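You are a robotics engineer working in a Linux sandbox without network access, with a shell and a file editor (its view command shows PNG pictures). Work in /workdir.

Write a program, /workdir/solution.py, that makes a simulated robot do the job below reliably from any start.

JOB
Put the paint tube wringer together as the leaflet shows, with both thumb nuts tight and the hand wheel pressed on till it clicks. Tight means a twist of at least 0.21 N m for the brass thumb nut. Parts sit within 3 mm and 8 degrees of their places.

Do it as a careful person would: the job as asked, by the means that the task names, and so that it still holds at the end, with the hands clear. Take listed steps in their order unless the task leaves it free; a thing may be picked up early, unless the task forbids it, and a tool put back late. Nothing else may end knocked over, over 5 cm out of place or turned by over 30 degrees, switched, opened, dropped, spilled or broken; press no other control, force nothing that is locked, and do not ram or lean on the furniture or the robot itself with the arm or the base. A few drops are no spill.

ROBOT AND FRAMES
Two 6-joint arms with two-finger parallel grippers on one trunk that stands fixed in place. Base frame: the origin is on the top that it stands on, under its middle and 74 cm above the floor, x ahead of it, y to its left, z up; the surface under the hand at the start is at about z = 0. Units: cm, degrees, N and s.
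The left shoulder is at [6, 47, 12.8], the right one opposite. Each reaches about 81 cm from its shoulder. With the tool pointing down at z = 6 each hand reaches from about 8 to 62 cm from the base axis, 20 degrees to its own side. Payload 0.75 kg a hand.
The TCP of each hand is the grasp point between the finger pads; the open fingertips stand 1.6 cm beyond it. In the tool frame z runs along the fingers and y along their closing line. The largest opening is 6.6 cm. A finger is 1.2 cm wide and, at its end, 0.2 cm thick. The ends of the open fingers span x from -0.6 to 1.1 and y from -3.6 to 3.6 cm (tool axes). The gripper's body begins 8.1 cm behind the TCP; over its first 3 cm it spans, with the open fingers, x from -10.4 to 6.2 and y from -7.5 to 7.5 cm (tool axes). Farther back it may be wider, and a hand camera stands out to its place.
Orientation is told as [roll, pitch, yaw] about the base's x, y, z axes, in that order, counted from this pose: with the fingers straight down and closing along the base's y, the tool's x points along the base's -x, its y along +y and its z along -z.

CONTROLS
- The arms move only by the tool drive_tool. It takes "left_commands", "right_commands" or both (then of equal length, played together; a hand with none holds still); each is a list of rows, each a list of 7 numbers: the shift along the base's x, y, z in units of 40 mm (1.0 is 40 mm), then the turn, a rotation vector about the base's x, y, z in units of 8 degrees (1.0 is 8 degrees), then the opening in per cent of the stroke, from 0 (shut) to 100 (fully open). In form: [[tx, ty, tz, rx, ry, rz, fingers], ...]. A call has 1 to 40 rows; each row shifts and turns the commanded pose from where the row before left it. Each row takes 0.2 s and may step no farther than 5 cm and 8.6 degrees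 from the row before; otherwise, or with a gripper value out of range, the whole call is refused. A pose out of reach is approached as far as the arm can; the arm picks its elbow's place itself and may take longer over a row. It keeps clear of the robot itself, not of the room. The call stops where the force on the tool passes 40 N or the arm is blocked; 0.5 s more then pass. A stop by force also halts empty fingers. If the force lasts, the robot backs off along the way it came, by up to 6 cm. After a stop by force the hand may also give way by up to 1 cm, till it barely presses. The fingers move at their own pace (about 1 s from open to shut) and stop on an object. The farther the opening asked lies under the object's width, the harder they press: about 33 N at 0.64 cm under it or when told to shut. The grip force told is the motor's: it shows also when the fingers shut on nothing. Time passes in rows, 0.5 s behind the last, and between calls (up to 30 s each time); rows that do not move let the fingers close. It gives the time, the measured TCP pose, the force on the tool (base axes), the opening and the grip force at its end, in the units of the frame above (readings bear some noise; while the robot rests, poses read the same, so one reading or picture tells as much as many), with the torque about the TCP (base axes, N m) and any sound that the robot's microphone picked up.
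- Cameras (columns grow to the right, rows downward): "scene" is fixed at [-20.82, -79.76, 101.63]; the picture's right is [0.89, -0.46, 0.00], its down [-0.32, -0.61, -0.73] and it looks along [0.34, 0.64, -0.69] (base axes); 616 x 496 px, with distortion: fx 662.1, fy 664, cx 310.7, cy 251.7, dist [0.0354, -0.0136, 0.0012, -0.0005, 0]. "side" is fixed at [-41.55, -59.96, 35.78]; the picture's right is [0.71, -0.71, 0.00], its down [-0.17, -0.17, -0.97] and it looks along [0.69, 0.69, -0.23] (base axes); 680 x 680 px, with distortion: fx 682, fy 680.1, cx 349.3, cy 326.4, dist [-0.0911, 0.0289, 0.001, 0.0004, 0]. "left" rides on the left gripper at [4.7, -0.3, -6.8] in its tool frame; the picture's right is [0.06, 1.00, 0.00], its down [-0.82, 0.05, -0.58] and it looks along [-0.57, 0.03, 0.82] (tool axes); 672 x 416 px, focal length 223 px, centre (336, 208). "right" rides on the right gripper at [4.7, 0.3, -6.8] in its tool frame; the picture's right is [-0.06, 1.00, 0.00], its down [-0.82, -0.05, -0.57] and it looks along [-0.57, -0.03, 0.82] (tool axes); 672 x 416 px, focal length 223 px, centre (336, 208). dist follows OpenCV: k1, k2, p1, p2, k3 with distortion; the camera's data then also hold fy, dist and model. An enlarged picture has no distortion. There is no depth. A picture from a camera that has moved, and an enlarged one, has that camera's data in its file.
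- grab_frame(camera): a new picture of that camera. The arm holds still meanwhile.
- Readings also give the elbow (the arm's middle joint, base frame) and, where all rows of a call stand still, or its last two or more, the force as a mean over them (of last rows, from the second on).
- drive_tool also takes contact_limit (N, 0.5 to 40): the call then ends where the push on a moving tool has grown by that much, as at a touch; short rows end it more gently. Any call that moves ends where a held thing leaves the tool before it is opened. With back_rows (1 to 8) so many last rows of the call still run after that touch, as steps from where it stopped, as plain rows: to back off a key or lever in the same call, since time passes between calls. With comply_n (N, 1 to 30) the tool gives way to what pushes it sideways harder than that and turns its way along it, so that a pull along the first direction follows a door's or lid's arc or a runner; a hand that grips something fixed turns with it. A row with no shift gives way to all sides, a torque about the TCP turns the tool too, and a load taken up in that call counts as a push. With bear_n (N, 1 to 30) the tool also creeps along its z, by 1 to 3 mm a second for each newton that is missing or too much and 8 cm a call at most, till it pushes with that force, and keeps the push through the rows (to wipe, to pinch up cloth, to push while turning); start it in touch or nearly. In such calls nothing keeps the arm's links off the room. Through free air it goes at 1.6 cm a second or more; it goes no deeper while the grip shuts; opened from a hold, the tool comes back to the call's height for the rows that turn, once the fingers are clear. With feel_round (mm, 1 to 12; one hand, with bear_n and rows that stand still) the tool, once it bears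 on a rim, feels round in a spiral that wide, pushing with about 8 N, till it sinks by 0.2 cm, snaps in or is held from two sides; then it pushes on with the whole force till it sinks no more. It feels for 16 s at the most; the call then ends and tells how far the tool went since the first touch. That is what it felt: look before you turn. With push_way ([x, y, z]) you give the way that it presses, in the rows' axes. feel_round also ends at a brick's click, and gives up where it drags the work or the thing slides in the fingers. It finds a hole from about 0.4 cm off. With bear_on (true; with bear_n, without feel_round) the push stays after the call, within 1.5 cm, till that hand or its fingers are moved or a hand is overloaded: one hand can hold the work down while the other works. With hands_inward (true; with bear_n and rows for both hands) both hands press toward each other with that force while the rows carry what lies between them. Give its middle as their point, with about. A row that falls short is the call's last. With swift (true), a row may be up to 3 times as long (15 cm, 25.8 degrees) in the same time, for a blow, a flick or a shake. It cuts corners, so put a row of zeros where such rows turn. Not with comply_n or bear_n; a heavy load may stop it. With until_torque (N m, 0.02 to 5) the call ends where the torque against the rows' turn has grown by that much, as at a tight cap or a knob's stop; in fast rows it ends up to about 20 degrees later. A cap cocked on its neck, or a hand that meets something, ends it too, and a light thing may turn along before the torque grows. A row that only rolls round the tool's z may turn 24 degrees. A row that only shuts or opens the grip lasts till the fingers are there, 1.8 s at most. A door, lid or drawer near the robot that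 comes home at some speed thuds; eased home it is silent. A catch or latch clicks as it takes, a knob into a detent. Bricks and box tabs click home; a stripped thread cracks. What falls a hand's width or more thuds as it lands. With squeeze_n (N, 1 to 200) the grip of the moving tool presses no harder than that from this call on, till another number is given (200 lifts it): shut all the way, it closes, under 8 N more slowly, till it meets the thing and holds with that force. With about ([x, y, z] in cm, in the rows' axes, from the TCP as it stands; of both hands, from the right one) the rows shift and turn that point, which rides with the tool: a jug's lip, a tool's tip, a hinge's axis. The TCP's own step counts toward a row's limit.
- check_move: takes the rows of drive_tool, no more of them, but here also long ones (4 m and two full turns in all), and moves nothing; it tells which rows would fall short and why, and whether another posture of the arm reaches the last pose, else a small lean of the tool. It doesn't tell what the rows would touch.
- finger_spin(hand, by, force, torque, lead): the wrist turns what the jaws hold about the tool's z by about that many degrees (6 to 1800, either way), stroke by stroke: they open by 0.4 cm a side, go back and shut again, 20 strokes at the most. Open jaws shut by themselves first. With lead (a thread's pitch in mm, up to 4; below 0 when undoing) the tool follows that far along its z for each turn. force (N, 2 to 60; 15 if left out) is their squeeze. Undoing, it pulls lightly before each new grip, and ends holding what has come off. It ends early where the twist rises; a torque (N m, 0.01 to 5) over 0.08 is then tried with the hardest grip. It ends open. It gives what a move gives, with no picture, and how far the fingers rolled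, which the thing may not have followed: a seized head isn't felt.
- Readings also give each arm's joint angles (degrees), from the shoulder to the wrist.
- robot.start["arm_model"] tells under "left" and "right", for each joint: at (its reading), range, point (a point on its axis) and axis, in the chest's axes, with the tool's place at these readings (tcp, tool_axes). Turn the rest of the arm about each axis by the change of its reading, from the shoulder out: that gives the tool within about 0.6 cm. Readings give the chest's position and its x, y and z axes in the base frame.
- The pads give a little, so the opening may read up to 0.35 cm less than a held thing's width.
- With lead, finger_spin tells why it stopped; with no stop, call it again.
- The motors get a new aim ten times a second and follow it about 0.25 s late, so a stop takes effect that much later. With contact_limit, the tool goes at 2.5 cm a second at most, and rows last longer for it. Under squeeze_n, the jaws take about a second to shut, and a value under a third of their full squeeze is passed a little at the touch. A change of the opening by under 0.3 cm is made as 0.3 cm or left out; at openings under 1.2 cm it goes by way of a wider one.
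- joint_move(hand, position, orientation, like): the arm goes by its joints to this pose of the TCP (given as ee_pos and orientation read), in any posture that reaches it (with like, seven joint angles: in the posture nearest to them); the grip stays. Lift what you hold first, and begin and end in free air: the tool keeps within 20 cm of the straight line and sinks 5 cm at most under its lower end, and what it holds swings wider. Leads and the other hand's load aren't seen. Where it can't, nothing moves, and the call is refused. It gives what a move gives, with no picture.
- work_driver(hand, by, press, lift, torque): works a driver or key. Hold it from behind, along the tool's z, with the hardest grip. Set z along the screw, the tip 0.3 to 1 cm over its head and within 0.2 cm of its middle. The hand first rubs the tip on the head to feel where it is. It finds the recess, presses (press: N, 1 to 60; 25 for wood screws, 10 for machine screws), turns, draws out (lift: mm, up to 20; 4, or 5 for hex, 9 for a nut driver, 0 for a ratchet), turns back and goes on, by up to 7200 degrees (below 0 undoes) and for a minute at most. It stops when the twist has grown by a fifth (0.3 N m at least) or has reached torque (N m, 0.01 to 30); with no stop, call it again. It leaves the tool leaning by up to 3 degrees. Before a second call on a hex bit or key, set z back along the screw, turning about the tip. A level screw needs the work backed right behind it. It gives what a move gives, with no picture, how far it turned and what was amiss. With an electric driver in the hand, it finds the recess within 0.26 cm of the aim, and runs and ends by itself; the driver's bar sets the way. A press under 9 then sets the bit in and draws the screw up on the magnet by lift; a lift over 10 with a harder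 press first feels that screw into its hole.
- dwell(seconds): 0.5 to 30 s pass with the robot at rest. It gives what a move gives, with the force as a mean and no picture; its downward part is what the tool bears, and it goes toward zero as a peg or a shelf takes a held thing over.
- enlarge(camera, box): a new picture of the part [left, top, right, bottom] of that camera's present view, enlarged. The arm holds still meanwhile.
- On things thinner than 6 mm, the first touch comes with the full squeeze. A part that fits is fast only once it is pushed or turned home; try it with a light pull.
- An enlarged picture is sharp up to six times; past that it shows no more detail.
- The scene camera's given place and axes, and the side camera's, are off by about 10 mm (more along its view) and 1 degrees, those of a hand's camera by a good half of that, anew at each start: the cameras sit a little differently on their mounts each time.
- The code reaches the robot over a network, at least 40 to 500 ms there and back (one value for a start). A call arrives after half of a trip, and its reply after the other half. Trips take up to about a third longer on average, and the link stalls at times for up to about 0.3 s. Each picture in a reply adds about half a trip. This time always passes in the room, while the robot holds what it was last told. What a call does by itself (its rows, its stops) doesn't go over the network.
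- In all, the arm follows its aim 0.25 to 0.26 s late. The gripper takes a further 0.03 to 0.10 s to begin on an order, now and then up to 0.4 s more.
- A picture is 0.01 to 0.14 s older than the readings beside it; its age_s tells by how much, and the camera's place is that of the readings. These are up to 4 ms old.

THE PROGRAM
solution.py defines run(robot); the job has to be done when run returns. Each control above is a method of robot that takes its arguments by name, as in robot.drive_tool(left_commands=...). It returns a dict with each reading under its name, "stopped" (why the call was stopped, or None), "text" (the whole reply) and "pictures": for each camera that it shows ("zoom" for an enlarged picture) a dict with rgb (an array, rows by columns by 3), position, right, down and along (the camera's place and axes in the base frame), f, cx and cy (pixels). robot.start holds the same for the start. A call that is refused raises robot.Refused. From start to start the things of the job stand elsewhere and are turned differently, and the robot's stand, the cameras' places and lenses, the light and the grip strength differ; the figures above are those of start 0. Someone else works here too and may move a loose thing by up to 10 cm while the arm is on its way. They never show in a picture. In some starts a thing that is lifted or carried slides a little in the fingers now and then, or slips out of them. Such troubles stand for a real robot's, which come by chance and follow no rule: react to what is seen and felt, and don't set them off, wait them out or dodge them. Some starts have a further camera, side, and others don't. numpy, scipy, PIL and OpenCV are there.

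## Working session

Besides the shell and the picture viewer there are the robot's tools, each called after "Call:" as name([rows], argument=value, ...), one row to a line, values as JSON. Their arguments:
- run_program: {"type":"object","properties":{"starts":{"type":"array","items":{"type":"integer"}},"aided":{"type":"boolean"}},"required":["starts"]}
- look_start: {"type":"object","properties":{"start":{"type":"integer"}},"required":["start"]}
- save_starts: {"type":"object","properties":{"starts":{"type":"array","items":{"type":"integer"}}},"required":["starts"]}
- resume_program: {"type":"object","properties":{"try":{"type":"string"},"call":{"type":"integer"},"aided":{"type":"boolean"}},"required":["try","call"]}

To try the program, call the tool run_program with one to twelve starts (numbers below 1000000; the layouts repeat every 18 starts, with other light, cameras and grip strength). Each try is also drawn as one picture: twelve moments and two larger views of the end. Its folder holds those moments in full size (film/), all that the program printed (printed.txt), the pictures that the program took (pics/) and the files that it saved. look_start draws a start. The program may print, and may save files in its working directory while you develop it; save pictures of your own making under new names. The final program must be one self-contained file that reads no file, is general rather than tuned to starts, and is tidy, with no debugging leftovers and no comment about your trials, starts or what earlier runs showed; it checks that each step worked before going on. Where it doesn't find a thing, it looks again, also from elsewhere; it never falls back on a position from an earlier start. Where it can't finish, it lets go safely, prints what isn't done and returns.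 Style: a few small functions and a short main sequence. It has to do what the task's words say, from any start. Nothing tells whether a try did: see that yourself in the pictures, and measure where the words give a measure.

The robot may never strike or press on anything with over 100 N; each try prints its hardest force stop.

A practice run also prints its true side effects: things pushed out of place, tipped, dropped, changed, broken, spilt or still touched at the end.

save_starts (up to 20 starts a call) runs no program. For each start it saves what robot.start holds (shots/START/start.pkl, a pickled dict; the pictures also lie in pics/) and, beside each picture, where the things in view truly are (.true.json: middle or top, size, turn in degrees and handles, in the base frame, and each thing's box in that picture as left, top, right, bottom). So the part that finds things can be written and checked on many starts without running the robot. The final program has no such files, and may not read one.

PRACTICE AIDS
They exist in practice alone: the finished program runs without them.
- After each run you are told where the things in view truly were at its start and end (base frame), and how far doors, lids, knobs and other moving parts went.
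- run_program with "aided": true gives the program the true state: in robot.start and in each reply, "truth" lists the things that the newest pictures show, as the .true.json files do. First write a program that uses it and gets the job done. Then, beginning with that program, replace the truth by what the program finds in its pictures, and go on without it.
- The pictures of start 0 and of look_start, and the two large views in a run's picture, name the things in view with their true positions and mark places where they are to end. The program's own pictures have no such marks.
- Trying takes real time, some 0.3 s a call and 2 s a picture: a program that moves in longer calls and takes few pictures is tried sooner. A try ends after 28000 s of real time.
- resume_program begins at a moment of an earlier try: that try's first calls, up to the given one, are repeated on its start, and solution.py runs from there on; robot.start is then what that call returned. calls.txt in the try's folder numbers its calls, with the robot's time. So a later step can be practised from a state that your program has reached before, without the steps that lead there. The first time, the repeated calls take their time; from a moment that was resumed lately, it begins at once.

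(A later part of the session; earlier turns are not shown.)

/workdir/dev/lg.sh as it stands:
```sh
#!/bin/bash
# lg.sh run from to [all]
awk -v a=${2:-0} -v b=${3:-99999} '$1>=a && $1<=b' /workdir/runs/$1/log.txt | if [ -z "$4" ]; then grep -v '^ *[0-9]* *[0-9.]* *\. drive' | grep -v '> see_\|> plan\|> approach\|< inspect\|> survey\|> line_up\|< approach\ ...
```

Call:
run_program(starts=[36,40,45,37,39,42,46,44,43,53], aided=true)

```text
start 36: the program ran to its end; ended at 1719 s after 504 calls; force stops 0; side effects: none; picture: runs/040_start36/film.png
truly, at the start (base frame, cm): brass roller middle [25.0, 28.2, 2.4], turned -54.0 degrees; steel roller middle [31.5, 29.0, 2.4], turned -55.0 degrees; white spacer block middle [19.7, 12.4, 0.7], turned 11.0 degrees; red pressure block middle [22.6, -14.8, 1.3], turned -112.0 degrees; white spacer block middle [19.5, -9.8, 0.7], turned -176.0 degrees; red pressure block middle [17.2, -24.1, 0.7], turned 146.0 degrees; bridge plate middle [39.5, 29.0, 1.8], turned -90.0 degrees; tube bed middle [39.4, -4.3, 3.0], turned -109.0 degrees; brass thumb nut middle [10.3, 0.6, 0.7], turned -158.0 degrees; brass thumb nut middle [31.5, -20.9, 1.3], turned 115.0 degrees; hand wheel middle [47.0, -21.3, 1.7], turned 150.0 degrees; wringer frame middle [29.0, 9.0, 6.5], turned -90.0 degrees; wringer board middle [33.0, 9.0, 1.3], turned -90.0 degrees; wringer leaflet middle [58.6, 6.8, 13.3], turned -88.0 degrees
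truly, at the end (base frame, cm): brass roller middle [31.0, 8.2, 5.8], turned -7.0 degrees; steel roller middle [31.0, 8.9, 8.4], turned 180.0 degrees; white spacer block middle [31.0, 4.4, 7.1], turned 90.0 degrees; red pressure block middle [31.0, 4.4, 9.7], turned -90.0 degrees; white spacer block middle [31.0, 13.5, 7.1], turned -90.0 degrees; red pressure block middle [31.0, 13.5, 9.7], turned -90.0 degrees; bridge plate middle [20.9, 8.8, 1.5], turned -90.0 degrees; tube bed middle [39.4, -4.3, 3.0], turned -109.0 degrees; brass thumb nut middle [10.3, 0.6, 0.7], turned -158.0 degrees; brass thumb nut middle [31.5, -20.9, 1.3], turned 115.0 degrees; hand wheel middle [47.0, -21.3, 1.7], turned 150.0 degrees; wringer frame middle [29.0, 9.0, 6.5], turned -90.0 degrees; wringer board middle [33.0, 9.0, 1.3], turned -90.0 degrees
bridge plate: it left the fingers
bridge plate: no hand can take it as it lies
bridge plate: no hand can take it as it lies
bridge plate: no hand can take it as it lies
bridge plate: no hand can take it as it lies
bridge plate: no hand can take it as it lies
bridge plate: no hand can take it as it lies
bridge plate: no hand can take it as it lies
bridge plate: no hand can take it as it lies
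Stopped, as the bridge plate could not be fitted. Not done: bridge plate, thumb nut, thumb nut, tube bed, hand wheel

start 40: the program ran to its end; ended at 1084 s after 521 calls; force stops 0; side effects: none; picture: runs/040_start40/film.png
truly, at the start (base frame, cm): brass roller middle [25.0, 28.2, 2.4], turned -55.0 degrees; steel roller middle [31.5, 29.0, 2.4], turned -56.0 degrees; white spacer block middle [13.1, 3.3, 0.7], turned -155.0 degrees; red pressure block middle [31.3, -11.9, 1.3], turned -102.0 degrees; white spacer block middle [20.5, -8.3, 1.1], turned 70.0 degrees; red pressure block middle [18.3, -21.0, 0.7], turned 179.0 degrees; bridge plate middle [39.5, 29.0, 1.8], turned -90.0 degrees; tube bed middle [42.1, 3.0, 3.0], turned 81.0 degrees; brass thumb nut middle [29.6, -2.0, 1.3], turned -119.0 degrees; brass thumb nut middle [13.9, -11.7, 0.7], turned 105.0 degrees; hand wheel middle [46.7, -23.1, 1.7], turned -113.0 degrees; wringer frame middle [29.0, 9.0, 6.5], turned -90.0 degrees; wringer board middle [33.0, 9.0, 1.3], turned -90.0 degrees; wringer leaflet middle [58.0, 11.2, 13.3], turned -92.0 degrees
truly, at the end (base frame, cm): brass roller middle [30.8, 9.0, 5.8], turned -2.0 degrees; steel roller middle [30.7, 9.8, 8.4], turned 2.0 degrees; white spacer block middle [30.9, 5.3, 7.1], turned -88.0 degrees; red pressure block middle [30.9, 5.3, 9.7], turned -88.0 degrees; white spacer block middle [30.6, 14.4, 7.1], turned 92.0 degrees; red pressure block middle [30.5, 14.4, 9.7], turned -88.0 degrees; bridge plate middle [30.8, 9.7, 10.9], turned -88.0 degrees; tube bed middle [25.3, 9.7, 4.4], turned -89.0 degrees; brass thumb nut middle [32.4, 5.4, 12.0], turned -92.0 degrees; brass thumb nut middle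 [29.0, 14.2, 12.0], turned 111.0 degrees; hand wheel middle [31.0, 2.6, 5.8], turned -178.0 degrees; wringer frame middle [28.7, 9.7, 6.5], turned -88.0 degrees; wringer board middle [32.9, 9.1, 1.3], turned -90.0 degrees; wringer leaflet middle [58.0, 11.2, 13.3], turned -92.0 degrees
The wringer is put together.

start 45: the program ran to its end; ended at 1261 s after 549 calls; force stops 0; side effects: none; picture: runs/040_start45/film.png
truly, at the start (base frame, cm): brass roller middle [25.0, 28.2, 2.4], turned -53.0 degrees; steel roller middle [31.5, 29.0, 2.4], turned -54.0 degrees; white spacer block middle [16.8, -3.1, 0.7], turned -172.0 degrees; red pressure block middle [29.8, -23.5, 0.9], turned -99.0 degrees; white spacer block middle [30.2, -9.2, 1.3], turned -90.0 degrees; red pressure block middle [23.6, -21.5, 1.3], turned 42.0 degrees; bridge plate middle [39.5, 29.0, 1.8], turned -90.0 degrees; tube bed middle [38.1, -3.4, 3.0], turned -32.0 degrees; brass thumb nut middle [25.5, -3.2, 1.3], turned -46.0 degrees; brass thumb nut middle [34.6, -24.9, 0.7], turned -122.0 degrees; hand wheel middle [50.0, -23.3, 1.5], turned 155.0 degrees; wringer frame middle [29.0, 9.0, 6.5], turned -90.0 degrees; wringer board middle [33.0, 9.0, 1.3], turned -90.0 degrees; wringer leaflet middle [59.2, 3.9, 13.3], turned -94.0 degrees
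truly, at the end (base frame, cm): brass roller middle [31.1, 9.1, 5.8], turned 4.0 degrees; steel roller middle [31.1, 10.0, 8.4], turned -175.0 degrees; white spacer block middle [30.8, 14.5, 7.1], turned -86.0 degrees; red pressure block middle [30.8, 14.5, 9.7], turned -86.0 degrees; white spacer block middle [31.4, 5.4, 7.1], turned 94.0 degrees; red pressure block middle [31.4, 5.5, 9.7], turned 94.0 degrees; bridge plate middle [31.1, 10.0, 10.9], turned -87.0 degrees; tube bed middle [25.6, 9.6, 4.4], turned -86.0 degrees; brass thumb nut middle [32.8, 5.5, 12.0], turned -75.0 degrees; brass thumb nut middle [29.3, 14.3, 12.0], turned -52.0 degrees; hand wheel middle [31.6, 2.7, 5.8], turned 4.0 degrees; wringer frame middle [29.1, 9.8, 6.5], turned -86.0 degrees; wringer board middle [32.9, 9.1, 1.3], turned -90.0 degrees
The wringer is put together.

start 37: the program ran to its end; ended at 1047 s after 520 calls; force stops 0; side effects: none; picture: runs/040_start37/film.png
truly, at the start (base frame, cm): brass roller middle [25.0, 28.2, 2.4], turned -54.0 degrees; steel roller middle [31.5, 29.0, 2.4], turned -56.0 degrees; white spacer block middle [17.0, 3.4, 0.7], turned -153.0 degrees; red pressure block middle [10.0, -13.7, 0.7], turned 137.0 degrees; white spacer block middle [20.1, -9.5, 0.8], turned -100.0 degrees; red pressure block middle [11.5, -23.8, 0.7], turned -179.0 degrees; bridge plate middle [39.5, 29.0, 1.8], turned -90.0 degrees; tube bed middle [41.1, -6.0, 3.0], turned -70.0 degrees; brass thumb nut middle [12.6, 3.7, 0.7], turned 175.0 degrees; brass thumb nut middle [31.8, -20.8, 1.3], turned -15.0 degrees; hand wheel middle [37.3, -17.9, 2.1], turned -2.0 degrees; wringer frame middle [29.0, 9.0, 6.5], turned -90.0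 degrees; wringer board middle [33.0, 9.0, 1.3], turned -90.0 degrees; wringer leaflet middle [57.9, -1.2, 13.3], turned -88.0 degrees; saucer leaflet middle [62.9, 56.5, 13.3], turned -90.0 degrees
truly, at the end (base frame, cm): brass roller middle [30.8, 8.9, 5.8], turned -175.0 degrees; steel roller middle [30.8, 9.7, 8.4], turned 2.0 degrees; white spacer block middle [30.9, 5.2, 7.1], turned -88.0 degrees; red pressure block middle [30.9, 5.2, 9.7], turned -88.0 degrees; white spacer block middle [30.6, 14.2, 7.1], turned -88.0 degrees; red pressure block middle [30.6, 14.2, 9.7], turned -88.0 degrees; bridge plate middle [30.7, 9.7, 10.9], turned -88.0 degrees; tube bed middle [25.4, 9.5, 4.4], turned 92.0 degrees; brass thumb nut middle [32.4, 5.2, 12.0], turned 156.0 degrees; brass thumb nut middle [29.1, 14.1, 12.0], turned -82.0 degrees; hand wheel middle [31.1, 2.4, 5.8], turned 2.0 degrees; wringer frame middle [28.8, 9.6, 6.5], turned -88.0 degrees; wringer board middle [33.0, 9.1, 1.3], turned -90.0 degrees
The wringer is put together.

start 39: the program ran to its end; ended at 3406 s after 2321 calls; force stops 0; side effects: none; picture: runs/040_start39/film.png
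truly, at the start (base frame, cm): brass roller middle [20.0, 23.2, 2.4], turned -56.0 degrees; steel roller middle [26.5, 24.0, 2.4], turned -57.0 degrees; white spacer block middle [15.0, 2.7, 0.8], turned -150.0 degrees; red pressure block middle [23.9, -23.6, 1.3], turned -50.0 degrees; white spacer block middle [25.6, -12.8, 1.3], turned 33.0 degrees; red pressure block middle [15.0, -29.8, 0.7], turned 52.0 degrees; bridge plate middle [34.5, 24.0, 1.8], turned -90.0 degrees; tube bed middle [34.9, 7.7, 3.0], turned 1.0 degrees; brass thumb nut middle [28.6, -6.4, 1.3], turned 81.0 degrees; brass thumb nut middle [1.8, -18.4, 0.7], turned -30.0 degrees; hand wheel middle [39.3, -24.6, 2.1], turned -102.0 degrees; wringer frame middle [24.0, 4.0, 6.5], turned -90.0 degrees; wringer board middle [28.0, 4.0, 1.3], turned -90.0 degrees; wringer leaflet middle [54.1, -1.0, 13.3], turned -92.0 degrees
truly, at the end (base frame, cm): brass roller middle [26.7, 5.6, 5.8], turned 1.0 degrees; steel roller middle [26.5, 6.4, 8.4], turned 11.0 degrees; white spacer block middle [27.3, 2.0, 7.1], turned -79.0 degrees; red pressure block middle [25.6, 10.9, 9.7], turned -79.0 degrees; white spacer block middle [25.6, 10.9, 7.1], turned 101.0 degrees; red pressure block middle [27.3, 2.0, 9.7], turned 101.0 degrees; bridge plate middle [26.5, 6.4, 10.9], turned -79.0 degrees; tube bed middle [34.9, 7.8, 3.0], turned 1.0 degrees; brass thumb nut middle [28.8, 2.4, 12.0], turned 72.0 degrees; brass thumb nut middle [24.2, 10.6, 12.0], turned 114.0 degrees; hand wheel middle [39.3, -24.5, 2.1], turned -102.0 degrees; wringer frame middle [24.5, 6.1, 6.5], turned -79.0 degrees; wringer board middle [27.8, 4.4, 1.3], turned -90.0 degrees; saucer leaflet middle [57.9, 51.5, 13.3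], turned -90.0 degrees
thumb nut: it left the fingers
thumb nut: it does not get tight
thumb nut: it does not get tight
thumb nut: it does not get tight
thumb nut: it does not get tight
thumb nut: it does not get tight
thumb nut: it does not get tight
thumb nut: it does not get tight
Stopped, as the thumb nut could not be fitted. Not done: thumb nut, tube bed, hand wheel

start 42: the program ran to its end; ended at 1342 s after 608 calls; force stops 0; side effects: none; picture: runs/040_start42/film.png
truly, at the start (base frame, cm): brass roller middle [25.0, 23.2, 2.4], turned -54.0 degrees; steel roller middle [31.5, 24.0, 2.4], turned -55.0 degrees; white spacer block middle [16.5, -4.3, 0.7], turned 165.0 degrees; red pressure block middle [19.6, -20.6, 0.9], turned 24.0 degrees; white spacer block middle [20.1, -14.9, 0.9], turned -159.0 degrees; red pressure block middle [6.0, -21.9, 0.7], turned -129.0 degrees; bridge plate middle [39.5, 24.0, 1.8], turned -90.0 degrees; tube bed middle [40.1, -1.7, 3.0], turned 48.0 degrees; brass thumb nut middle [28.5, -6.7, 1.3], turned -170.0 degrees; brass thumb nut middle [31.2, -26.2, 1.3], turned -17.0 degrees; hand wheel middle [36.3, -18.1, 2.1], turned -13.0 degrees; wringer frame middle [29.0, 4.0, 6.5], turned -90.0 degrees; wringer board middle [33.0, 4.0, 1.3], turned -90.0 degrees; wringer leaflet middle [58.4, -3.2, 13.3], turned -94.0 degrees
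truly, at the end (base frame, cm): brass roller middle [31.1, 4.2, 5.8], turned -176.0 degrees; steel roller middle [31.1, 4.9, 8.4], turned -176.0 degrees; white spacer block middle [30.8, 9.5, 7.1], turned -86.0 degrees; red pressure block middle [30.8, 9.4, 9.7], turned -86.0 degrees; white spacer block middle [31.4, 0.4, 7.1], turned -86.0 degrees; red pressure block middle [31.4, 0.4, 9.7], turned -87.0 degrees; bridge plate middle [31.2, 4.9, 10.9], turned -86.0 degrees; tube bed middle [25.7, 4.6, 4.4], turned 93.0 degrees; brass thumb nut middle [32.9, 0.6, 12.0], turned 116.0 degrees; brass thumb nut middle [29.3, 9.4, 12.0], turned -59.0 degrees; hand wheel middle [31.6, -2.3, 5.8], turned 4.0 degrees; wringer frame middle [29.1, 4.8, 6.5], turned -87.0 degrees; wringer board middle [33.0, 4.1, 1.3], turned -90.0 degrees
white spacer block: it does not show in its place
thumb nut: no hand can take it as it lies
The wringer is put together.

start 46: the program ran to its end; ended at 1226 s after 535 calls; force stops 0; side effects: none; picture: runs/040_start46/film.png
truly, at the start (base frame, cm): brass roller middle [25.0, 28.2, 2.4], turned -54.0 degrees; steel roller middle [31.5, 29.0, 2.4], turned -56.0 degrees; white spacer block middle [14.4, 1.2, 0.7], turned 40.0 degrees; red pressure block middle [11.2, -10.6, 0.7], turned 161.0 degrees; white spacer block middle [46.4, -15.7, 0.9], turned 172.0 degrees; red pressure block middle [13.9, -27.2, 0.7], turned -119.0 degrees; bridge plate middle [39.5, 29.0, 1.8], turned -90.0 degrees; tube bed middle [40.2, 2.1, 3.0], turned -93.0 degrees; brass thumb nut middle [16.1, -6.1, 0.7], turned 77.0 degrees; brass thumb nut middle [29.7, -16.9, 1.3], turned -88.0 degrees; hand wheel middle [37.4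, -21.4, 2.1], turned -92.0 degrees; wringer frame middle [29.0, 9.0, 6.5], turned -90.0 degrees; wringer board middle [33.0, 9.0, 1.3], turned -90.0 degrees; wringer leaflet middle [59.2, 9.6, 13.3], turned -86.0 degrees
truly, at the end (base frame, cm): brass roller middle [30.6, 8.8, 5.8], turned 0.0 degrees; steel roller middle [30.6, 9.6, 8.4], turned 0.0 degrees; white spacer block middle [30.6, 5.1, 7.1], turned 90.0 degrees; red pressure block middle [30.6, 5.1, 9.7], turned -90.0 degrees; white spacer block middle [30.6, 14.1, 7.1], turned -90.0 degrees; red pressure block middle [30.6, 14.1, 9.7], turned -90.0 degrees; bridge plate middle [30.7, 9.6, 10.9], turned -90.0 degrees; tube bed middle [25.3, 9.5, 4.4], turned 91.0 degrees; brass thumb nut middle [32.1, 5.1, 12.0], turned -18.0 degrees; brass thumb nut middle [29.1, 14.1, 12.0], turned -88.0 degrees; hand wheel middle [30.6, 2.3, 5.8], turned 0.0 degrees; wringer frame middle [28.6, 9.6, 6.5], turned -90.0 degrees; wringer board middle [32.9, 9.1, 1.3], turned -90.0 degrees
The wringer is put together.

start 44: the program ran to its end; ended at 1280 s after 562 calls; force stops 0; side effects: none; picture: runs/040_start44/film.png
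truly, at the start (base frame, cm): brass roller middle [20.0, 23.2, 2.4], turned -53.0 degrees; steel roller middle [26.5, 24.0, 2.4], turned -54.0 degrees; white spacer block middle [13.4, -9.0, 0.7], turned -179.0 degrees; red pressure block middle [25.6, -24.0, 1.3], turned 152.0 degrees; white spacer block middle [19.5, -13.7, 1.3], turned -90.0 degrees; red pressure block middle [9.6, -29.8, 0.7], turned -167.0 degrees; bridge plate middle [34.5, 24.0, 1.8], turned -90.0 degrees; tube bed middle [36.4, -15.6, 3.0], turned -147.0 degrees; brass thumb nut middle [18.1, -7.9, 1.3], turned 100.0 degrees; brass thumb nut middle [29.4, -18.4, 1.3], turned -79.0 degrees; hand wheel middle [36.7, -28.4, 1.7], turned 152.0 degrees; wringer leaflet middle [51.5, 4.0, 13.3], turned -90.0 degrees; wringer frame middle [24.0, 4.0, 6.5], turned -90.0 degrees; wringer board middle [28.0, 4.0, 1.3], turned -90.0 degrees
truly, at the end (base frame, cm): brass roller middle [26.4, 4.5, 5.8], turned -173.0 degrees; steel roller middle [26.3, 5.3, 8.4], turned 7.0 degrees; white spacer block middle [25.8, 9.8, 7.1], turned -84.0 degrees; red pressure block middle [25.8, 9.8, 9.7], turned 96.0 degrees; white spacer block middle [26.8, 0.8, 7.1], turned -84.0 degrees; red pressure block middle [26.8, 0.8, 9.7], turned 96.0 degrees; bridge plate middle [26.4, 5.2, 10.9], turned -84.0 degrees; tube bed middle [21.0, 4.7, 4.4], turned -86.0 degrees; brass thumb nut middle [28.3, 1.0, 12.0], turned 28.0 degrees; brass thumb nut middle [24.4, 9.6, 12.0], turned -146.0 degrees; hand wheel middle [27.2, -1.9, 5.8], turned -173.0 degrees; wringer frame middle [24.4, 5.0, 6.5], turned -84.0 degrees; wringer board middle [28.0, 4.1, 1.3], turned -90.0 degrees; saucer leaflet middle [57.9, 51.5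, 13.3], turned -90.0 degrees; wringer leaflet middle [51.5, 4.0, 13.3], turned -90.0 degrees
The wringer is put together.

start 43: the program ran to its end; ended at 1281 s after 560 calls; force stops 0; side effects: none; picture: runs/040_start43/film.png
truly, at the start (base frame, cm): brass roller middle [25.0, 28.2, 2.4], turned -55.0 degrees; steel roller middle [31.5, 29.0, 2.4], turned -56.0 degrees; white spacer block middle [20.2, -6.0, 0.8], turned -173.0 degrees; red pressure block middle [12.2, -13.4, 0.7], turned -82.0 degrees; white spacer block middle [31.0, -8.8, 1.3], turned -36.0 degrees; red pressure block middle [12.8, -28.5, 0.7], turned 23.0 degrees; bridge plate middle [39.5, 29.0, 1.8], turned -90.0 degrees; tube bed middle [38.3, -8.8, 3.0], turned 20.0 degrees; brass thumb nut middle [12.0, 4.1, 0.7], turned 138.0 degrees; brass thumb nut middle [31.1, -14.4, 1.3], turned 122.0 degrees; hand wheel middle [44.0, -17.1, 2.1], turned -56.0 degrees; wringer frame middle [29.0, 9.0, 6.5], turned -90.0 degrees; wringer board middle [33.0, 9.0, 1.3], turned -90.0 degrees; wringer leaflet middle [58.1, 9.6, 13.3], turned -92.0 degrees
truly, at the end (base frame, cm): brass roller middle [31.0, 9.1, 5.8], turned -8.0 degrees; steel roller middle [30.9, 9.9, 8.4], turned 3.0 degrees; white spacer block middle [30.7, 14.5, 7.1], turned -87.0 degrees; red pressure block middle [31.2, 5.4, 9.7], turned -87.0 degrees; white spacer block middle [31.2, 5.4, 7.1], turned 93.0 degrees; red pressure block middle [30.6, 14.4, 9.7], turned 93.0 degrees; bridge plate middle [31.0, 9.8, 10.9], turned -87.0 degrees; tube bed middle [25.5, 9.6, 4.4], turned -87.0 degrees; brass thumb nut middle [32.7, 5.5, 12.0], turned 59.0 degrees; brass thumb nut middle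 [29.2, 14.3, 12.0], turned 60.0 degrees; hand wheel middle [31.4, 2.7, 5.8], turned -177.0 degrees; wringer frame middle [28.9, 9.8, 6.5], turned -87.0 degrees; wringer board middle [32.9, 9.1, 1.3], turned -90.0 degrees; wringer leaflet middle [58.1, 9.6, 13.3], turned -92.0 degrees
thumb nut: no hand can take it as it lies
The wringer is put together.

start 53: the program ran to its end; ended at 1379 s after 543 calls; force stops 0; side effects: none; picture: runs/040_start53/film.png
truly, at the start (base frame, cm): brass roller middle [25.0, 28.2, 2.4], turned -56.0 degrees; steel roller middle [31.5, 29.0, 2.4], turned -57.0 degrees; white spacer block middle [20.5, -4.6, 1.1], turned -109.0 degrees; red pressure block middle [27.2, -26.6, 0.7], turned 21.0 degrees; white spacer block middle [21.3, -9.3, 1.3], turned -76.0 degrees; red pressure block middle [17.0, -25.6, 0.7], turned -13.0 degrees; bridge plate middle [39.5, 29.0, 1.8], turned -90.0 degrees; tube bed middle [41.6, 13.9, 3.0], turned 97.0 degrees; brass thumb nut middle [13.1, 4.3, 0.7], turned 32.0 degrees; brass thumb nut middle [16.9, -15.5, 0.7], turned 172.0 degrees; hand wheel middle [42.3, -16.8, 2.1], turned -46.0 degrees; wringer frame middle [29.0, 9.0, 6.5], turned -90.0 degrees; wringer board middle [33.0, 9.0, 1.3], turned -90.0 degrees; wringer leaflet middle [60.0, 4.7, 13.3], turned -91.0 degrees; saucer leaflet middle [62.8, 56.5, 13.3], turned -90.0 degrees
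truly, at the end (base frame, cm): brass roller middle [31.3, 9.6, 5.8], turned -172.0 degrees; steel roller middle [31.1, 10.4, 8.4], turned 7.0 degrees; white spacer block middle [30.7, 14.9, 7.1], turned -83.0 degrees; red pressure block middle [31.6, 5.9, 9.7], turned 97.0 degrees; white spacer block middle [31.7, 5.9, 7.1], turned -83.0 degrees; red pressure block middle [30.6, 14.8, 9.7], turned 97.0 degrees; bridge plate middle [31.2, 10.4, 10.9], turned -83.0 degrees; tube bed middle [25.8, 9.7, 4.4], turned -84.0 degrees; brass thumb nut middle [33.2, 6.1, 12.0], turned 0.0 degrees; brass thumb nut middle [29.2, 14.7, 12.0], turned 73.0 degrees; hand wheel middle [32.0, 3.2, 5.8], turned 7.0 degrees; wringer frame middle [29.2, 10.2, 6.5], turned -83.0 degrees; wringer board middle [33.0, 9.1, 1.3], turned -90.0 degrees
The wringer is put together.
```

```bash
cd /workdir && grep -nE 'CHECKPOINT|! ' runs/040_start36/log.txt | sed -n 13,24p | cut -c1-140; n=$(grep 'left the fingers' runs/040_start36/log.txt | head -1 | awk '{print $1}'); dev/lg.sh 040_start36 $((n-12)) $((n+8)) all | cut -c1-260
```

```text
554: 229  630.5 CHECKPOINT before bridge plate
580: 240  659.0 CHECKPOINT holding bridge plate
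583: 241  661.6 ! slide_in it left the fingers
584: 241  661.6 CHECKPOINT mishap bridge plate
605: 251  681.9 CHECKPOINT before bridge plate
653: 271  761.8   ! plan no hand can take it as it lies
654: 271  761.8  ! approach no hand can take it as it lies
655: 271  761.8 ! fetch no hand can take it as it lies
656: 271  761.8 CHECKPOINT mishap bridge plate
678: 282  798.2 CHECKPOINT before bridge plate
726: 302  874.9   ! plan no hand can take it as it lies
727: 302  874.9  ! approach no hand can take it as it lies
 229 630.5 see BLOCK 0.86 [30.99 13.61 9.64] rot [0.9 0.5 0.7] true [31.0, 13.5, 9.7] yaw -90.0 tilt 1 #150
 229 630.5 < check True cpu 1.9
 229 630.5 CHECKPOINT before bridge plate
 229 630.5 > fetch bridge plate
 229 630.5 > approach bridge plate
 229 630.5 > survey (bridge plate)
 229 630.5 > plan bridge plate
 229 630.5 < plan (left,grip(w4.6 z[ 0. 0. -1.] p[0. 0. 1.2] True),[39.69 29.16 1.46],None) cpu 0.1
 230 640.3 . drive_ l 27 [39.06 29.33 9.21] w 5.62 F [ 1.2 -0.3 3.6] tq [0.14, 0.21, -0.01] 
 230 640.3 > inspect left bridge plate [39.69 29.16 1.46]
 231 640.3 see PLATE 0.78 [39.6 29.11 1.78] rot [-0.1 0.6 0.6] true [39.5, 29.0, 1.8] yaw -90.0 tilt 0 #151
 231 640.3 see PLATE 0.78 [39.6 29.11 1.79] rot [-0.1 0.8 0.6] true [39.5, 29.0, 1.8] yaw -90.0 tilt 0 #152
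 231 640.3 < inspect True cpu 1.9
 231 640.3 < approach (left,grip(w4.6 z[ 0. 0. -1.] p[0. 0. 1.2] True),[39.6 29.11 1.78],None) cpu 2.0
 231 640.3 > grasp left bridge plate grip(w4.6 z[ 0. 0. -1.] p[0. 0. 1.2] True) [39.6 29.11 1.78]
 232 644.6 . drive_ l 5 [39.42 29.32 4.34] w 5.62 F [ 2.2 -0.9 4. ] tq [0.05, 0.2, -0.02] 
 233 644.6 see PLATE 0.80 [39.63 29.06 1.79] rot [-0. 0.6 0.5] true [39.5, 29.0, 1.8] yaw -90.0 tilt 0 #153
 234 647.0 . drive_ l 3 [39.39 29.19 4.32] w 5.62 F [-2.2 0.9 -2.6] tq [-0.07, -0.17, -0.01] 
 235 648.6 . drive_ l 3 [39.39 29. 4.33] w 5.62 F [-3.2 2. -2.7] tq [-0.06, -0.21, -0.02] 
 235 648.6 nudge [ 0.02 -0.29 0. ] -> [ 0.05 0.04 -0. ] 2 calls
 236 650.2 . drive_ l 4 [39.5 29.06 3.04] w 5.62 F [ 2.1 -0.6 3.6] tq [0.13, 0.23, -0.03] 
 237 652.0 . drive_ l 1 {'squeeze_n': 200} [39.43 29.04 2.98] w 4.51 F [-1.1 -0.3 5. ] tq [0.04, -0.23, -0.02] 
 238 653.7 . drive_ l 4 [39.68 28.92 7.07] w 4.53 F [ 0.7 0. -7.6] tq [-0.12, -0.16, -0.01] 
 238 653.7 > see_held left
 239 653.7 see PLATE 0.80 [39.89 29.03 5.33] rot [1.8 0.7 0.8] true [39.8, 29.0, 5.5] yaw -90.0 tilt 2 #154
 239 653.7 < see_held 0.69 cpu 0.2
 239 653.7 < fetch None cpu 2.4
 240 659.0 . drive_ l 18 [30.99 9.05 18.06] w 4.51 F [ 1.5 -1.7 2.8] tq [0.24, 0.13, 0.04] 
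 240 659.0 CHECKPOINT holding bridge plate
 240 659.0 > slide_in left
 241 661.6 . drive_ l 6 [23.85 9.08 17.26] w 0.0 F [-0.8 0.5 -0.9] tq [-0.15, -0.02, 0.01] stopped in row 6 (left hand): the held thing left the tool; the commanded pose is now the measured one heard: thud | stopped in r
 241 661.6 ! slide_in it left the fingers
 241 661.6 CHECKPOINT mishap bridge plate
 241 661.6 > recover bridge plate
 242 662.9 . drive_ l 1 {'squeeze_n': 200} [23.85 9.08 17.26] w 0.6 F [-0.3 1.1 -0.9] tq [-0.11, -0.05, 0.03] 
 243 664.3 . drive_ l 3 [23.9 8.97 19.35] w 0.6 F [ 2.7 -5.5 -1.1] tq [0.12, 0.13, 0.0] 
 244 665.6 . drive_ r 1 {'squeeze_n': 200} [ 25.58 -32. 32.44] w 3.12 F [-2. -0.8 -2.8] tq [0.07, -0.16, -0.04] 
 245 667.2 . drive_ r 3 [ 25.58 -32. 32.45] w 3.12 F [-1.4 -1.5 -1.6] tq [0.04, -0.16, -0.02] 
 246 670.9 . drive_ l 10 [30.96 9.3 18.9 ] w 6.57 F [-7. 10.2 -4.1] tq [-0.19, -0.11, 0.03] 
 246 670.9 > check left bridge plate grip(w4.6 z[ 0. 0. -1.] p[0. 0. 1.2] True)
 246 670.9 > see_frame left
 247 670.9 see FRAME 0.71 [29.09 9.01 0. ] rot [-0.1 0.1 0.5] true [29.0, 9.0, 6.5] yaw -90.0 tilt 0 #155
 247 670.9 see BRIDGED 0.49 [29.1 9.02 0.05] rot [0. 0.8 0.5] #156
 248 670.9 see PLATE 0.23 [31.26 9.15 11.37] rot [-1.3 3.3 0.6] true [20.9, 8.8, 1.5] yaw -90.0 tilt 31 #157
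 248 670.9 < check False cpu 2.3
 249 681.9 . drive_ l 34 [30.72 8.97 19.1 ] w 6.57 F [-8.4 10.3 -5.2] tq [-0.18, -0.14, 0.0] 
 249 681.9 > check left bridge plate grip(w4.6 z[ 0. 0. -1.] p[0. 0. 1.2] True)
 249 681.9 > see_frame left
```

```bash
cd /workdir && grep -E ' roll (160|-1[2-5])|! |< reach_nut' runs/040_start39/log.txt | sed 's/  */ /g' | awk '/reach_nut/{h=$5; next} {print h, $0}' | cut -c1-150 | sed -n 1,75p
```

```text
0.63  315 799.5 roll 160 -> 160 tq 0.06 w 2.65 [([27.9, 0.0, 12.5], -179.0), ([24.2, 4.3, 6.5], -88.0)]
0.59  323 814.9 roll 160 -> 159 tq 0.04 w 2.65 [([27.9, 0.0, 12.4], -147.0), ([24.2, 4.4, 6.5], -88.0)]
0.45  331 830.2 roll 160 -> 159 tq 0.04 w 2.65 [([27.9, 0.0, 12.3], -117.0), ([24.2, 4.4, 6.5], -88.0)]
0.40  340 844.8 roll 160 -> 160 tq 0.06 w 2.7 [([27.9, 0.0, 12.3], -80.0), ([24.2, 4.4, 6.5], -88.0)]
0.31  349 858.1 roll 160 -> -93 tq -0.05 w 2.65 stop [([27.8, 0.0, 12.2], -136.0), ([24.1, 4.4, 6.5], -88.0)]
0.26  360 870.7 roll -158 -> -158 tq 0.06 w 2.67 [([27.8, 0.0, 12.2], -138.0), ([24.1, 4.4, 6.5], -88.0)]
0.26  361 871.6 roll -155 -> -155 tq 0.08 w 2.65 [([27.8, 0.0, 12.2], -141.0), ([24.1, 4.4, 6.5], -88.0)]
0.26  362 872.4 roll -152 -> -152 tq 0.03 w 2.65 [([27.8, 0.0, 12.2], -144.0), ([24.1, 4.4, 6.5], -88.0)]
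0.26  363 873.2 roll -149 -> -149 tq 0.05 w 2.65 [([27.8, 0.0, 12.2], -147.0), ([24.1, 4.4, 6.5], -88.0)]
0.26  364 874.0 roll -146 -> -146 tq 0.08 w 2.65 [([27.8, 0.0, 12.2], -150.0), ([24.1, 4.4, 6.5], -88.0)]
0.26  365 874.8 roll -143 -> -143 tq 0.06 w 2.65 [([27.8, 0.0, 12.2], -153.0), ([24.1, 4.4, 6.5], -88.0)]
0.26  366 875.6 roll -140 -> -140 tq 0.05 w 2.65 [([27.8, 0.0, 12.2], -155.0), ([24.1, 4.4, 6.5], -88.0)]
0.26  367 876.5 roll -137 -> -137 tq 0.05 w 2.65 [([27.8, 0.0, 12.2], -158.0), ([24.1, 4.4, 6.5], -88.0)]
0.26  368 877.4 roll -134 -> -134 tq 0.05 w 2.65 [([27.8, 0.0, 12.2], -161.0), ([24.1, 4.4, 6.5], -88.0)]
0.26  369 878.2 roll -131 -> -131 tq 0.02 w 2.65 [([27.8, 0.0, 12.2], -164.0), ([24.1, 4.4, 6.5], -88.0)]
0.27  377 891.1 roll 160 -> 159 tq -0.00 w 2.65 [([27.9, 0.1, 12.1], -119.0), ([24.2, 4.5, 6.5], -87.0)]
0.18  385 905.4 roll 160 -> 159 tq 0.04 w 2.65 [([28.0, 0.3, 12.1], -87.0), ([24.2, 4.6, 6.5], -87.0)]
0.09  393 918.7 roll 160 -> 73 tq -0.21 w 2.45 stop [([28.0, 0.3, 12.0], 67.0), ([24.2, 4.6, 6.5], -87.0)]
0.07  403 931.1 roll -157 -> -158 tq 0.30 w 2.7 [([28.0, 0.3, 12.0], 66.0), ([24.2, 4.6, 6.5], -87.0)]
0.07  404 932.1 roll -155 -> -155 tq 0.28 w 2.7 [([28.0, 0.3, 12.0], 66.0), ([24.2, 4.6, 6.5], -87.0)]
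0.07  405 932.9 roll -152 -> -152 tq 0.19 w 2.67 [([28.0, 0.3, 12.0], 65.0), ([24.2, 4.6, 6.5], -87.0)]
0.07  406 933.7 roll -149 -> -148 tq 0.10 w 2.65 [([28.0, 0.3, 12.0], 65.0), ([24.2, 4.6, 6.5], -87.0)]
0.07  407 934.5 roll -145 -> -146 tq 0.25 w 2.65 [([28.0, 0.3, 12.0], 65.0), ([24.2, 4.6, 6.5], -87.0)]
0.07  408 935.3 roll -143 -> -143 tq 0.32 w 2.62 [([28.0, 0.3, 12.0], 65.0), ([24.2, 4.6, 6.5], -87.0)]
0.07  409 936.1 roll -140 -> -140 tq 0.37 w 2.62 [([28.0, 0.3, 12.0], 63.0), ([24.2, 4.6, 6.5], -87.0)]
-0.38  491 1137.0 roll 160 -> 159 tq 0.05 w 2.65 [([28.0, 0.3, 12.0], 63.0), ([24.5, 9.2, 12.0], 33.0), ([24.2, 4.6, 6.5], -87.0)]
-0.39  499 1148.2 roll -157 -> -158 tq 0.10 w 2.67 [([28.0, 0.3, 12.0], 63.0), ([24.5, 9.2, 12.0], 31.0), ([24.2, 4.6, 6.5], -87.0)]
-0.39  500 1149.0 roll -155 -> -155 tq 0.05 w 2.67 [([28.0, 0.3, 12.0], 63.0), ([24.4, 9.2, 12.0], 27.0), ([24.2, 4.6, 6.5], -87.0)]
-0.39  501 1149.8 roll -152 -> -152 tq 0.12 w 2.67 [([28.0, 0.3, 12.0], 63.0), ([24.4, 9.2, 12.0], 25.0), ([24.2, 4.6, 6.5], -87.0)]
-0.39  502 1150.6 roll -149 -> -149 tq 0.09 w 2.67 [([28.0, 0.3, 12.0], 63.0), ([24.4, 9.2, 12.0], 21.0), ([24.2, 4.6, 6.5], -87.0)]
-0.39  503 1151.5 roll -146 -> -145 tq 0.05 w 2.67 [([28.0, 0.3, 12.0], 63.0), ([24.4, 9.2, 12.0], 18.0), ([24.2, 4.6, 6.5], -87.0)]
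-0.39  504 1152.3 roll -142 -> -143 tq 0.02 w 2.67 [([28.0, 0.3, 12.0], 63.0), ([24.4, 9.2, 12.0], 15.0), ([24.2, 4.6, 6.5], -87.0)]
-0.39  505 1153.1 roll -140 -> -139 tq 0.05 w 2.67 [([28.0, 0.3, 12.0], 63.0), ([24.4, 9.2, 12.0], 12.0), ([24.2, 4.6, 6.5], -87.0)]
-0.39  506 1153.9 roll -136 -> -136 tq 0.02 w 2.67 [([28.0, 0.3, 12.0], 63.0), ([24.4, 9.2, 12.0], 9.0), ([24.2, 4.6, 6.5], -87.0)]
-0.39  507 1154.7 roll -133 -> -133 tq 0.02 w 2.67 [([28.0, 0.3, 12.0], 63.0), ([24.4, 9.2, 12.0], 6.0), ([24.2, 4.6, 6.5], -87.0)]
-0.39  508 1155.5 roll -130 -> -130 tq 0.03 w 2.67 [([28.0, 0.3, 12.0], 63.0), ([24.4, 9.2, 12.0], 3.0), ([24.2, 4.6, 6.5], -87.0)]
-0.39  516 1167.4 roll 160 -> 159 tq 0.06 w 2.7 [([28.0, 0.3, 12.0], 63.0), ([24.4, 9.2, 12.0], 44.0), ([24.2, 4.6, 6.5], -87.0)]
-0.40  524 1178.6 roll -157 -> -157 tq 0.05 w 2.67 [([28.0, 0.3, 12.0], 63.0), ([24.5, 9.2, 12.0], 39.0), ([24.2, 4.6, 6.5], -87.0)]
-0.40  525 1179.4 roll -154 -> -155 tq 0.08 w 2.67 [([28.0, 0.3, 12.0], 63.0), ([24.5, 9.2, 12.0], 37.0), ([24.2, 4.6, 6.5], -87.0)]
-0.40  526 1180.2 roll -152 -> -152 tq 0.11 w 2.67 [([28.0, 0.3, 12.0], 63.0), ([24.5, 9.2, 12.0], 34.0), ([24.2, 4.6, 6.5], -87.0)]
-0.40  527 1181.0 roll -149 -> -149 tq 0.10 w 2.67 [([28.0, 0.3, 12.0], 63.0), ([24.5, 9.1, 12.0], 31.0), ([24.2, 4.6, 6.5], -87.0)]
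-0.40  528 1181.8 roll -146 -> -146 tq 0.07 w 2.67 [([28.0, 0.3, 12.0], 63.0), ([24.5, 9.1, 12.0], 28.0), ([24.2, 4.6, 6.5], -87.0)]
-0.40  529 1182.7 roll -143 -> -143 tq 0.01 w 2.67 [([28.0, 0.3, 12.0], 63.0), ([24.4, 9.1, 12.0], 24.0), ([24.2, 4.6, 6.5], -87.0)]
-0.40  530 1183.5 roll -140 -> -140 tq 0.08 w 2.67 [([28.0, 0.3, 12.0], 63.0), ([24.4, 9.2, 12.0], 22.0), ([24.2, 4.6, 6.5], -87.0)]
-0.40  531 1184.3 roll -137 -> -136 tq 0.03 w 2.67 [([28.0, 0.3, 12.0], 63.0), ([24.4, 9.2, 12.0], 18.0), ([24.2, 4.6, 6.5], -87.0)]
-0.40  532 1185.1 roll -133 -> -134 tq 0.05 w 2.67 [([28.0, 0.3, 12.0], 63.0), ([24.5, 9.2, 12.0], 16.0), ([24.2, 4.6, 6.5], -87.0)]
-0.40  533 1186.0 roll -131 -> -130 tq 0.03 w 2.67 [([28.0, 0.3, 12.0], 63.0), ([24.5, 9.2, 12.0], 12.0), ([24.2, 4.6, 6.5], -87.0)]
-0.40  541 1197.4 roll 160 -> 159 tq 0.05 w 2.65 [([28.0, 0.3, 12.0], 63.0), ([24.4, 9.2, 12.0], 62.0), ([24.2, 4.6, 6.5], -86.0)]
-0.41  549 1208.4 roll -157 -> -157 tq 0.03 w 2.62 [([28.0, 0.3, 12.0], 63.0), ([24.5, 9.2, 12.0], 48.0), ([24.2, 4.6, 6.5], -86.0)]
-0.41  550 1209.2 roll -154 -> -155 tq 0.09 w 2.62 [([28.0, 0.3, 12.0], 63.0), ([24.5, 9.2, 12.0], 46.0), ([24.2, 4.6, 6.5], -86.0)]
-0.41  551 1210.1 roll -152 -> -152 tq 0.06 w 2.62 [([28.0, 0.3, 12.0], 63.0), ([24.5, 9.2, 12.0], 43.0), ([24.2, 4.6, 6.5], -86.0)]
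-0.41  552 1211.2 roll -149 -> -148 tq 0.06 w 2.62 [([28.0, 0.3, 12.0], 63.0), ([24.5, 9.2, 12.0], 40.0), ([24.2, 4.6, 6.5], -86.0)]
-0.41  553 1212.0 roll -145 -> -146 tq 0.06 w 2.62 [([28.0, 0.3, 12.0], 63.0), ([24.5, 9.2, 12.0], 37.0), ([24.2, 4.6, 6.5], -86.0)]
-0.41  554 1212.8 roll -143 -> -142 tq 0.02 w 2.62 [([28.0, 0.3, 12.0], 63.0), ([24.5, 9.2, 12.0], 34.0), ([24.2, 4.6, 6.5], -87.0)]
-0.41  555 1213.6 roll -139 -> -139 tq 0.07 w 2.62 [([28.0, 0.3, 12.0], 63.0), ([24.5, 9.2, 12.0], 31.0), ([24.2, 4.6, 6.5], -87.0)]
-0.41  556 1214.4 roll -136 -> -136 tq 0.09 w 2.62 [([28.0, 0.3, 12.0], 63.0), ([24.5, 9.2, 12.0], 28.0), ([24.2, 4.6, 6.5], -87.0)]
-0.41  557 1215.2 roll -133 -> -133 tq 0.05 w 2.62 [([28.0, 0.3, 12.0], 63.0), ([24.5, 9.2, 12.0], 25.0), ([24.2, 4.6, 6.5], -87.0)]
-0.41  558 1216.0 roll -130 -> -130 tq 0.02 w 2.62 [([28.0, 0.3, 12.0], 63.0), ([24.5, 9.2, 12.0], 22.0), ([24.2, 4.6, 6.5], -87.0)]
-0.42  566 1228.5 roll 160 -> 159 tq 0.10 w 2.65 [([28.0, 0.4, 12.0], 64.0), ([24.4, 9.2, 12.0], 64.0), ([24.2, 4.7, 6.5], -86.0)]
-0.41  574 1239.4 roll -157 -> -158 tq 0.08 w 2.7 [([28.0, 0.4, 12.0], 64.0), ([24.5, 9.2, 12.0], 62.0), ([24.2, 4.7, 6.5], -86.0)]
-0.41  575 1240.2 roll -155 -> -155 tq 0.10 w 2.7 [([28.0, 0.4, 12.0], 64.0), ([24.5, 9.2, 12.0], 59.0), ([24.3, 4.7, 6.5], -86.0)]
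-0.41  576 1241.0 roll -152 -> -152 tq 0.04 w 2.7 [([28.0, 0.4, 12.0], 64.0), ([24.5, 9.1, 12.0], 56.0), ([24.3, 4.7, 6.5], -86.0)]
-0.41  577 1241.8 roll -149 -> -149 tq 0.08 w 2.7 [([28.0, 0.4, 12.0], 64.0), ([24.4, 9.1, 12.0], 53.0), ([24.3, 4.7, 6.5], -86.0)]
-0.41  578 1242.7 roll -146 -> -146 tq 0.03 w 2.7 [([28.0, 0.4, 12.0], 64.0), ([24.4, 9.1, 12.0], 50.0), ([24.3, 4.7, 6.5], -86.0)]
-0.41  579 1243.6 roll -143 -> -143 tq 0.06 w 2.7 [([28.0, 0.4, 12.0], 64.0), ([24.4, 9.2, 12.0], 47.0), ([24.3, 4.7, 6.5], -86.0)]
-0.41  580 1244.4 roll -140 -> -140 tq 0.06 w 2.7 [([28.0, 0.4, 12.0], 64.0), ([24.4, 9.2, 12.0], 44.0), ([24.3, 4.7, 6.5], -86.0)]
-0.41  581 1245.2 roll -137 -> -137 tq 0.08 w 2.7 [([28.0, 0.4, 12.0], 64.0), ([24.4, 9.2, 12.0], 41.0), ([24.3, 4.7, 6.5], -86.0)]
-0.41  582 1246.0 roll -134 -> -134 tq 0.05 w 2.7 [([28.0, 0.4, 12.0], 64.0), ([24.4, 9.2, 12.0], 37.0), ([24.2, 4.7, 6.5], -86.0)]
-0.41  583 1246.8 roll -131 -> -131 tq 0.06 w 2.7 [([28.0, 0.4, 12.0], 64.0), ([24.4, 9.2, 12.0], 34.0), ([24.2, 4.7, 6.5], -86.0)]
-0.41  591 1258.0 roll 160 -> 159 tq 0.05 w 2.65 [([28.0, 0.4, 12.0], 64.0), ([24.4, 9.3, 12.0], 66.0), ([24.2, 4.7, 6.5], -86.0)]
-0.41  599 1269.0 roll -158 -> -158 tq 0.01 w 2.67 [([28.0, 0.4, 12.0], 64.0), ([24.4, 9.3, 12.0], 63.0), ([24.2, 4.7, 6.5], -86.0)]
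-0.41  600 1269.8 roll -155 -> -155 tq 0.06 w 2.67 [([28.0, 0.4, 12.0], 64.0), ([24.4, 9.3, 12.0], 60.0), ([24.2, 4.7, 6.5], -86.0)]
-0.41  601 1270.7 roll -152 -> -152 tq 0.04 w 2.67 [([28.0, 0.4, 12.0], 64.0), ([24.4, 9.3, 12.0], 57.0), ([24.2, 4.7, 6.5], -86.0)]
-0.41  602 1271.6 roll -149 -> -149 tq 0.00 w 2.67 [([28.0, 0.4, 12.0], 64.0), ([24.4, 9.3, 12.0], 54.0), ([24.2, 4.7, 6.5], -86.0)]
-0.41  603 1272.4 roll -146 -> -146 tq 0.06 w 2.67 [([28.0, 0.4, 12.0], 64.0), ([24.4, 9.3, 12.0], 51.0), ([24.2, 4.7, 6.5], -86.0)]
```

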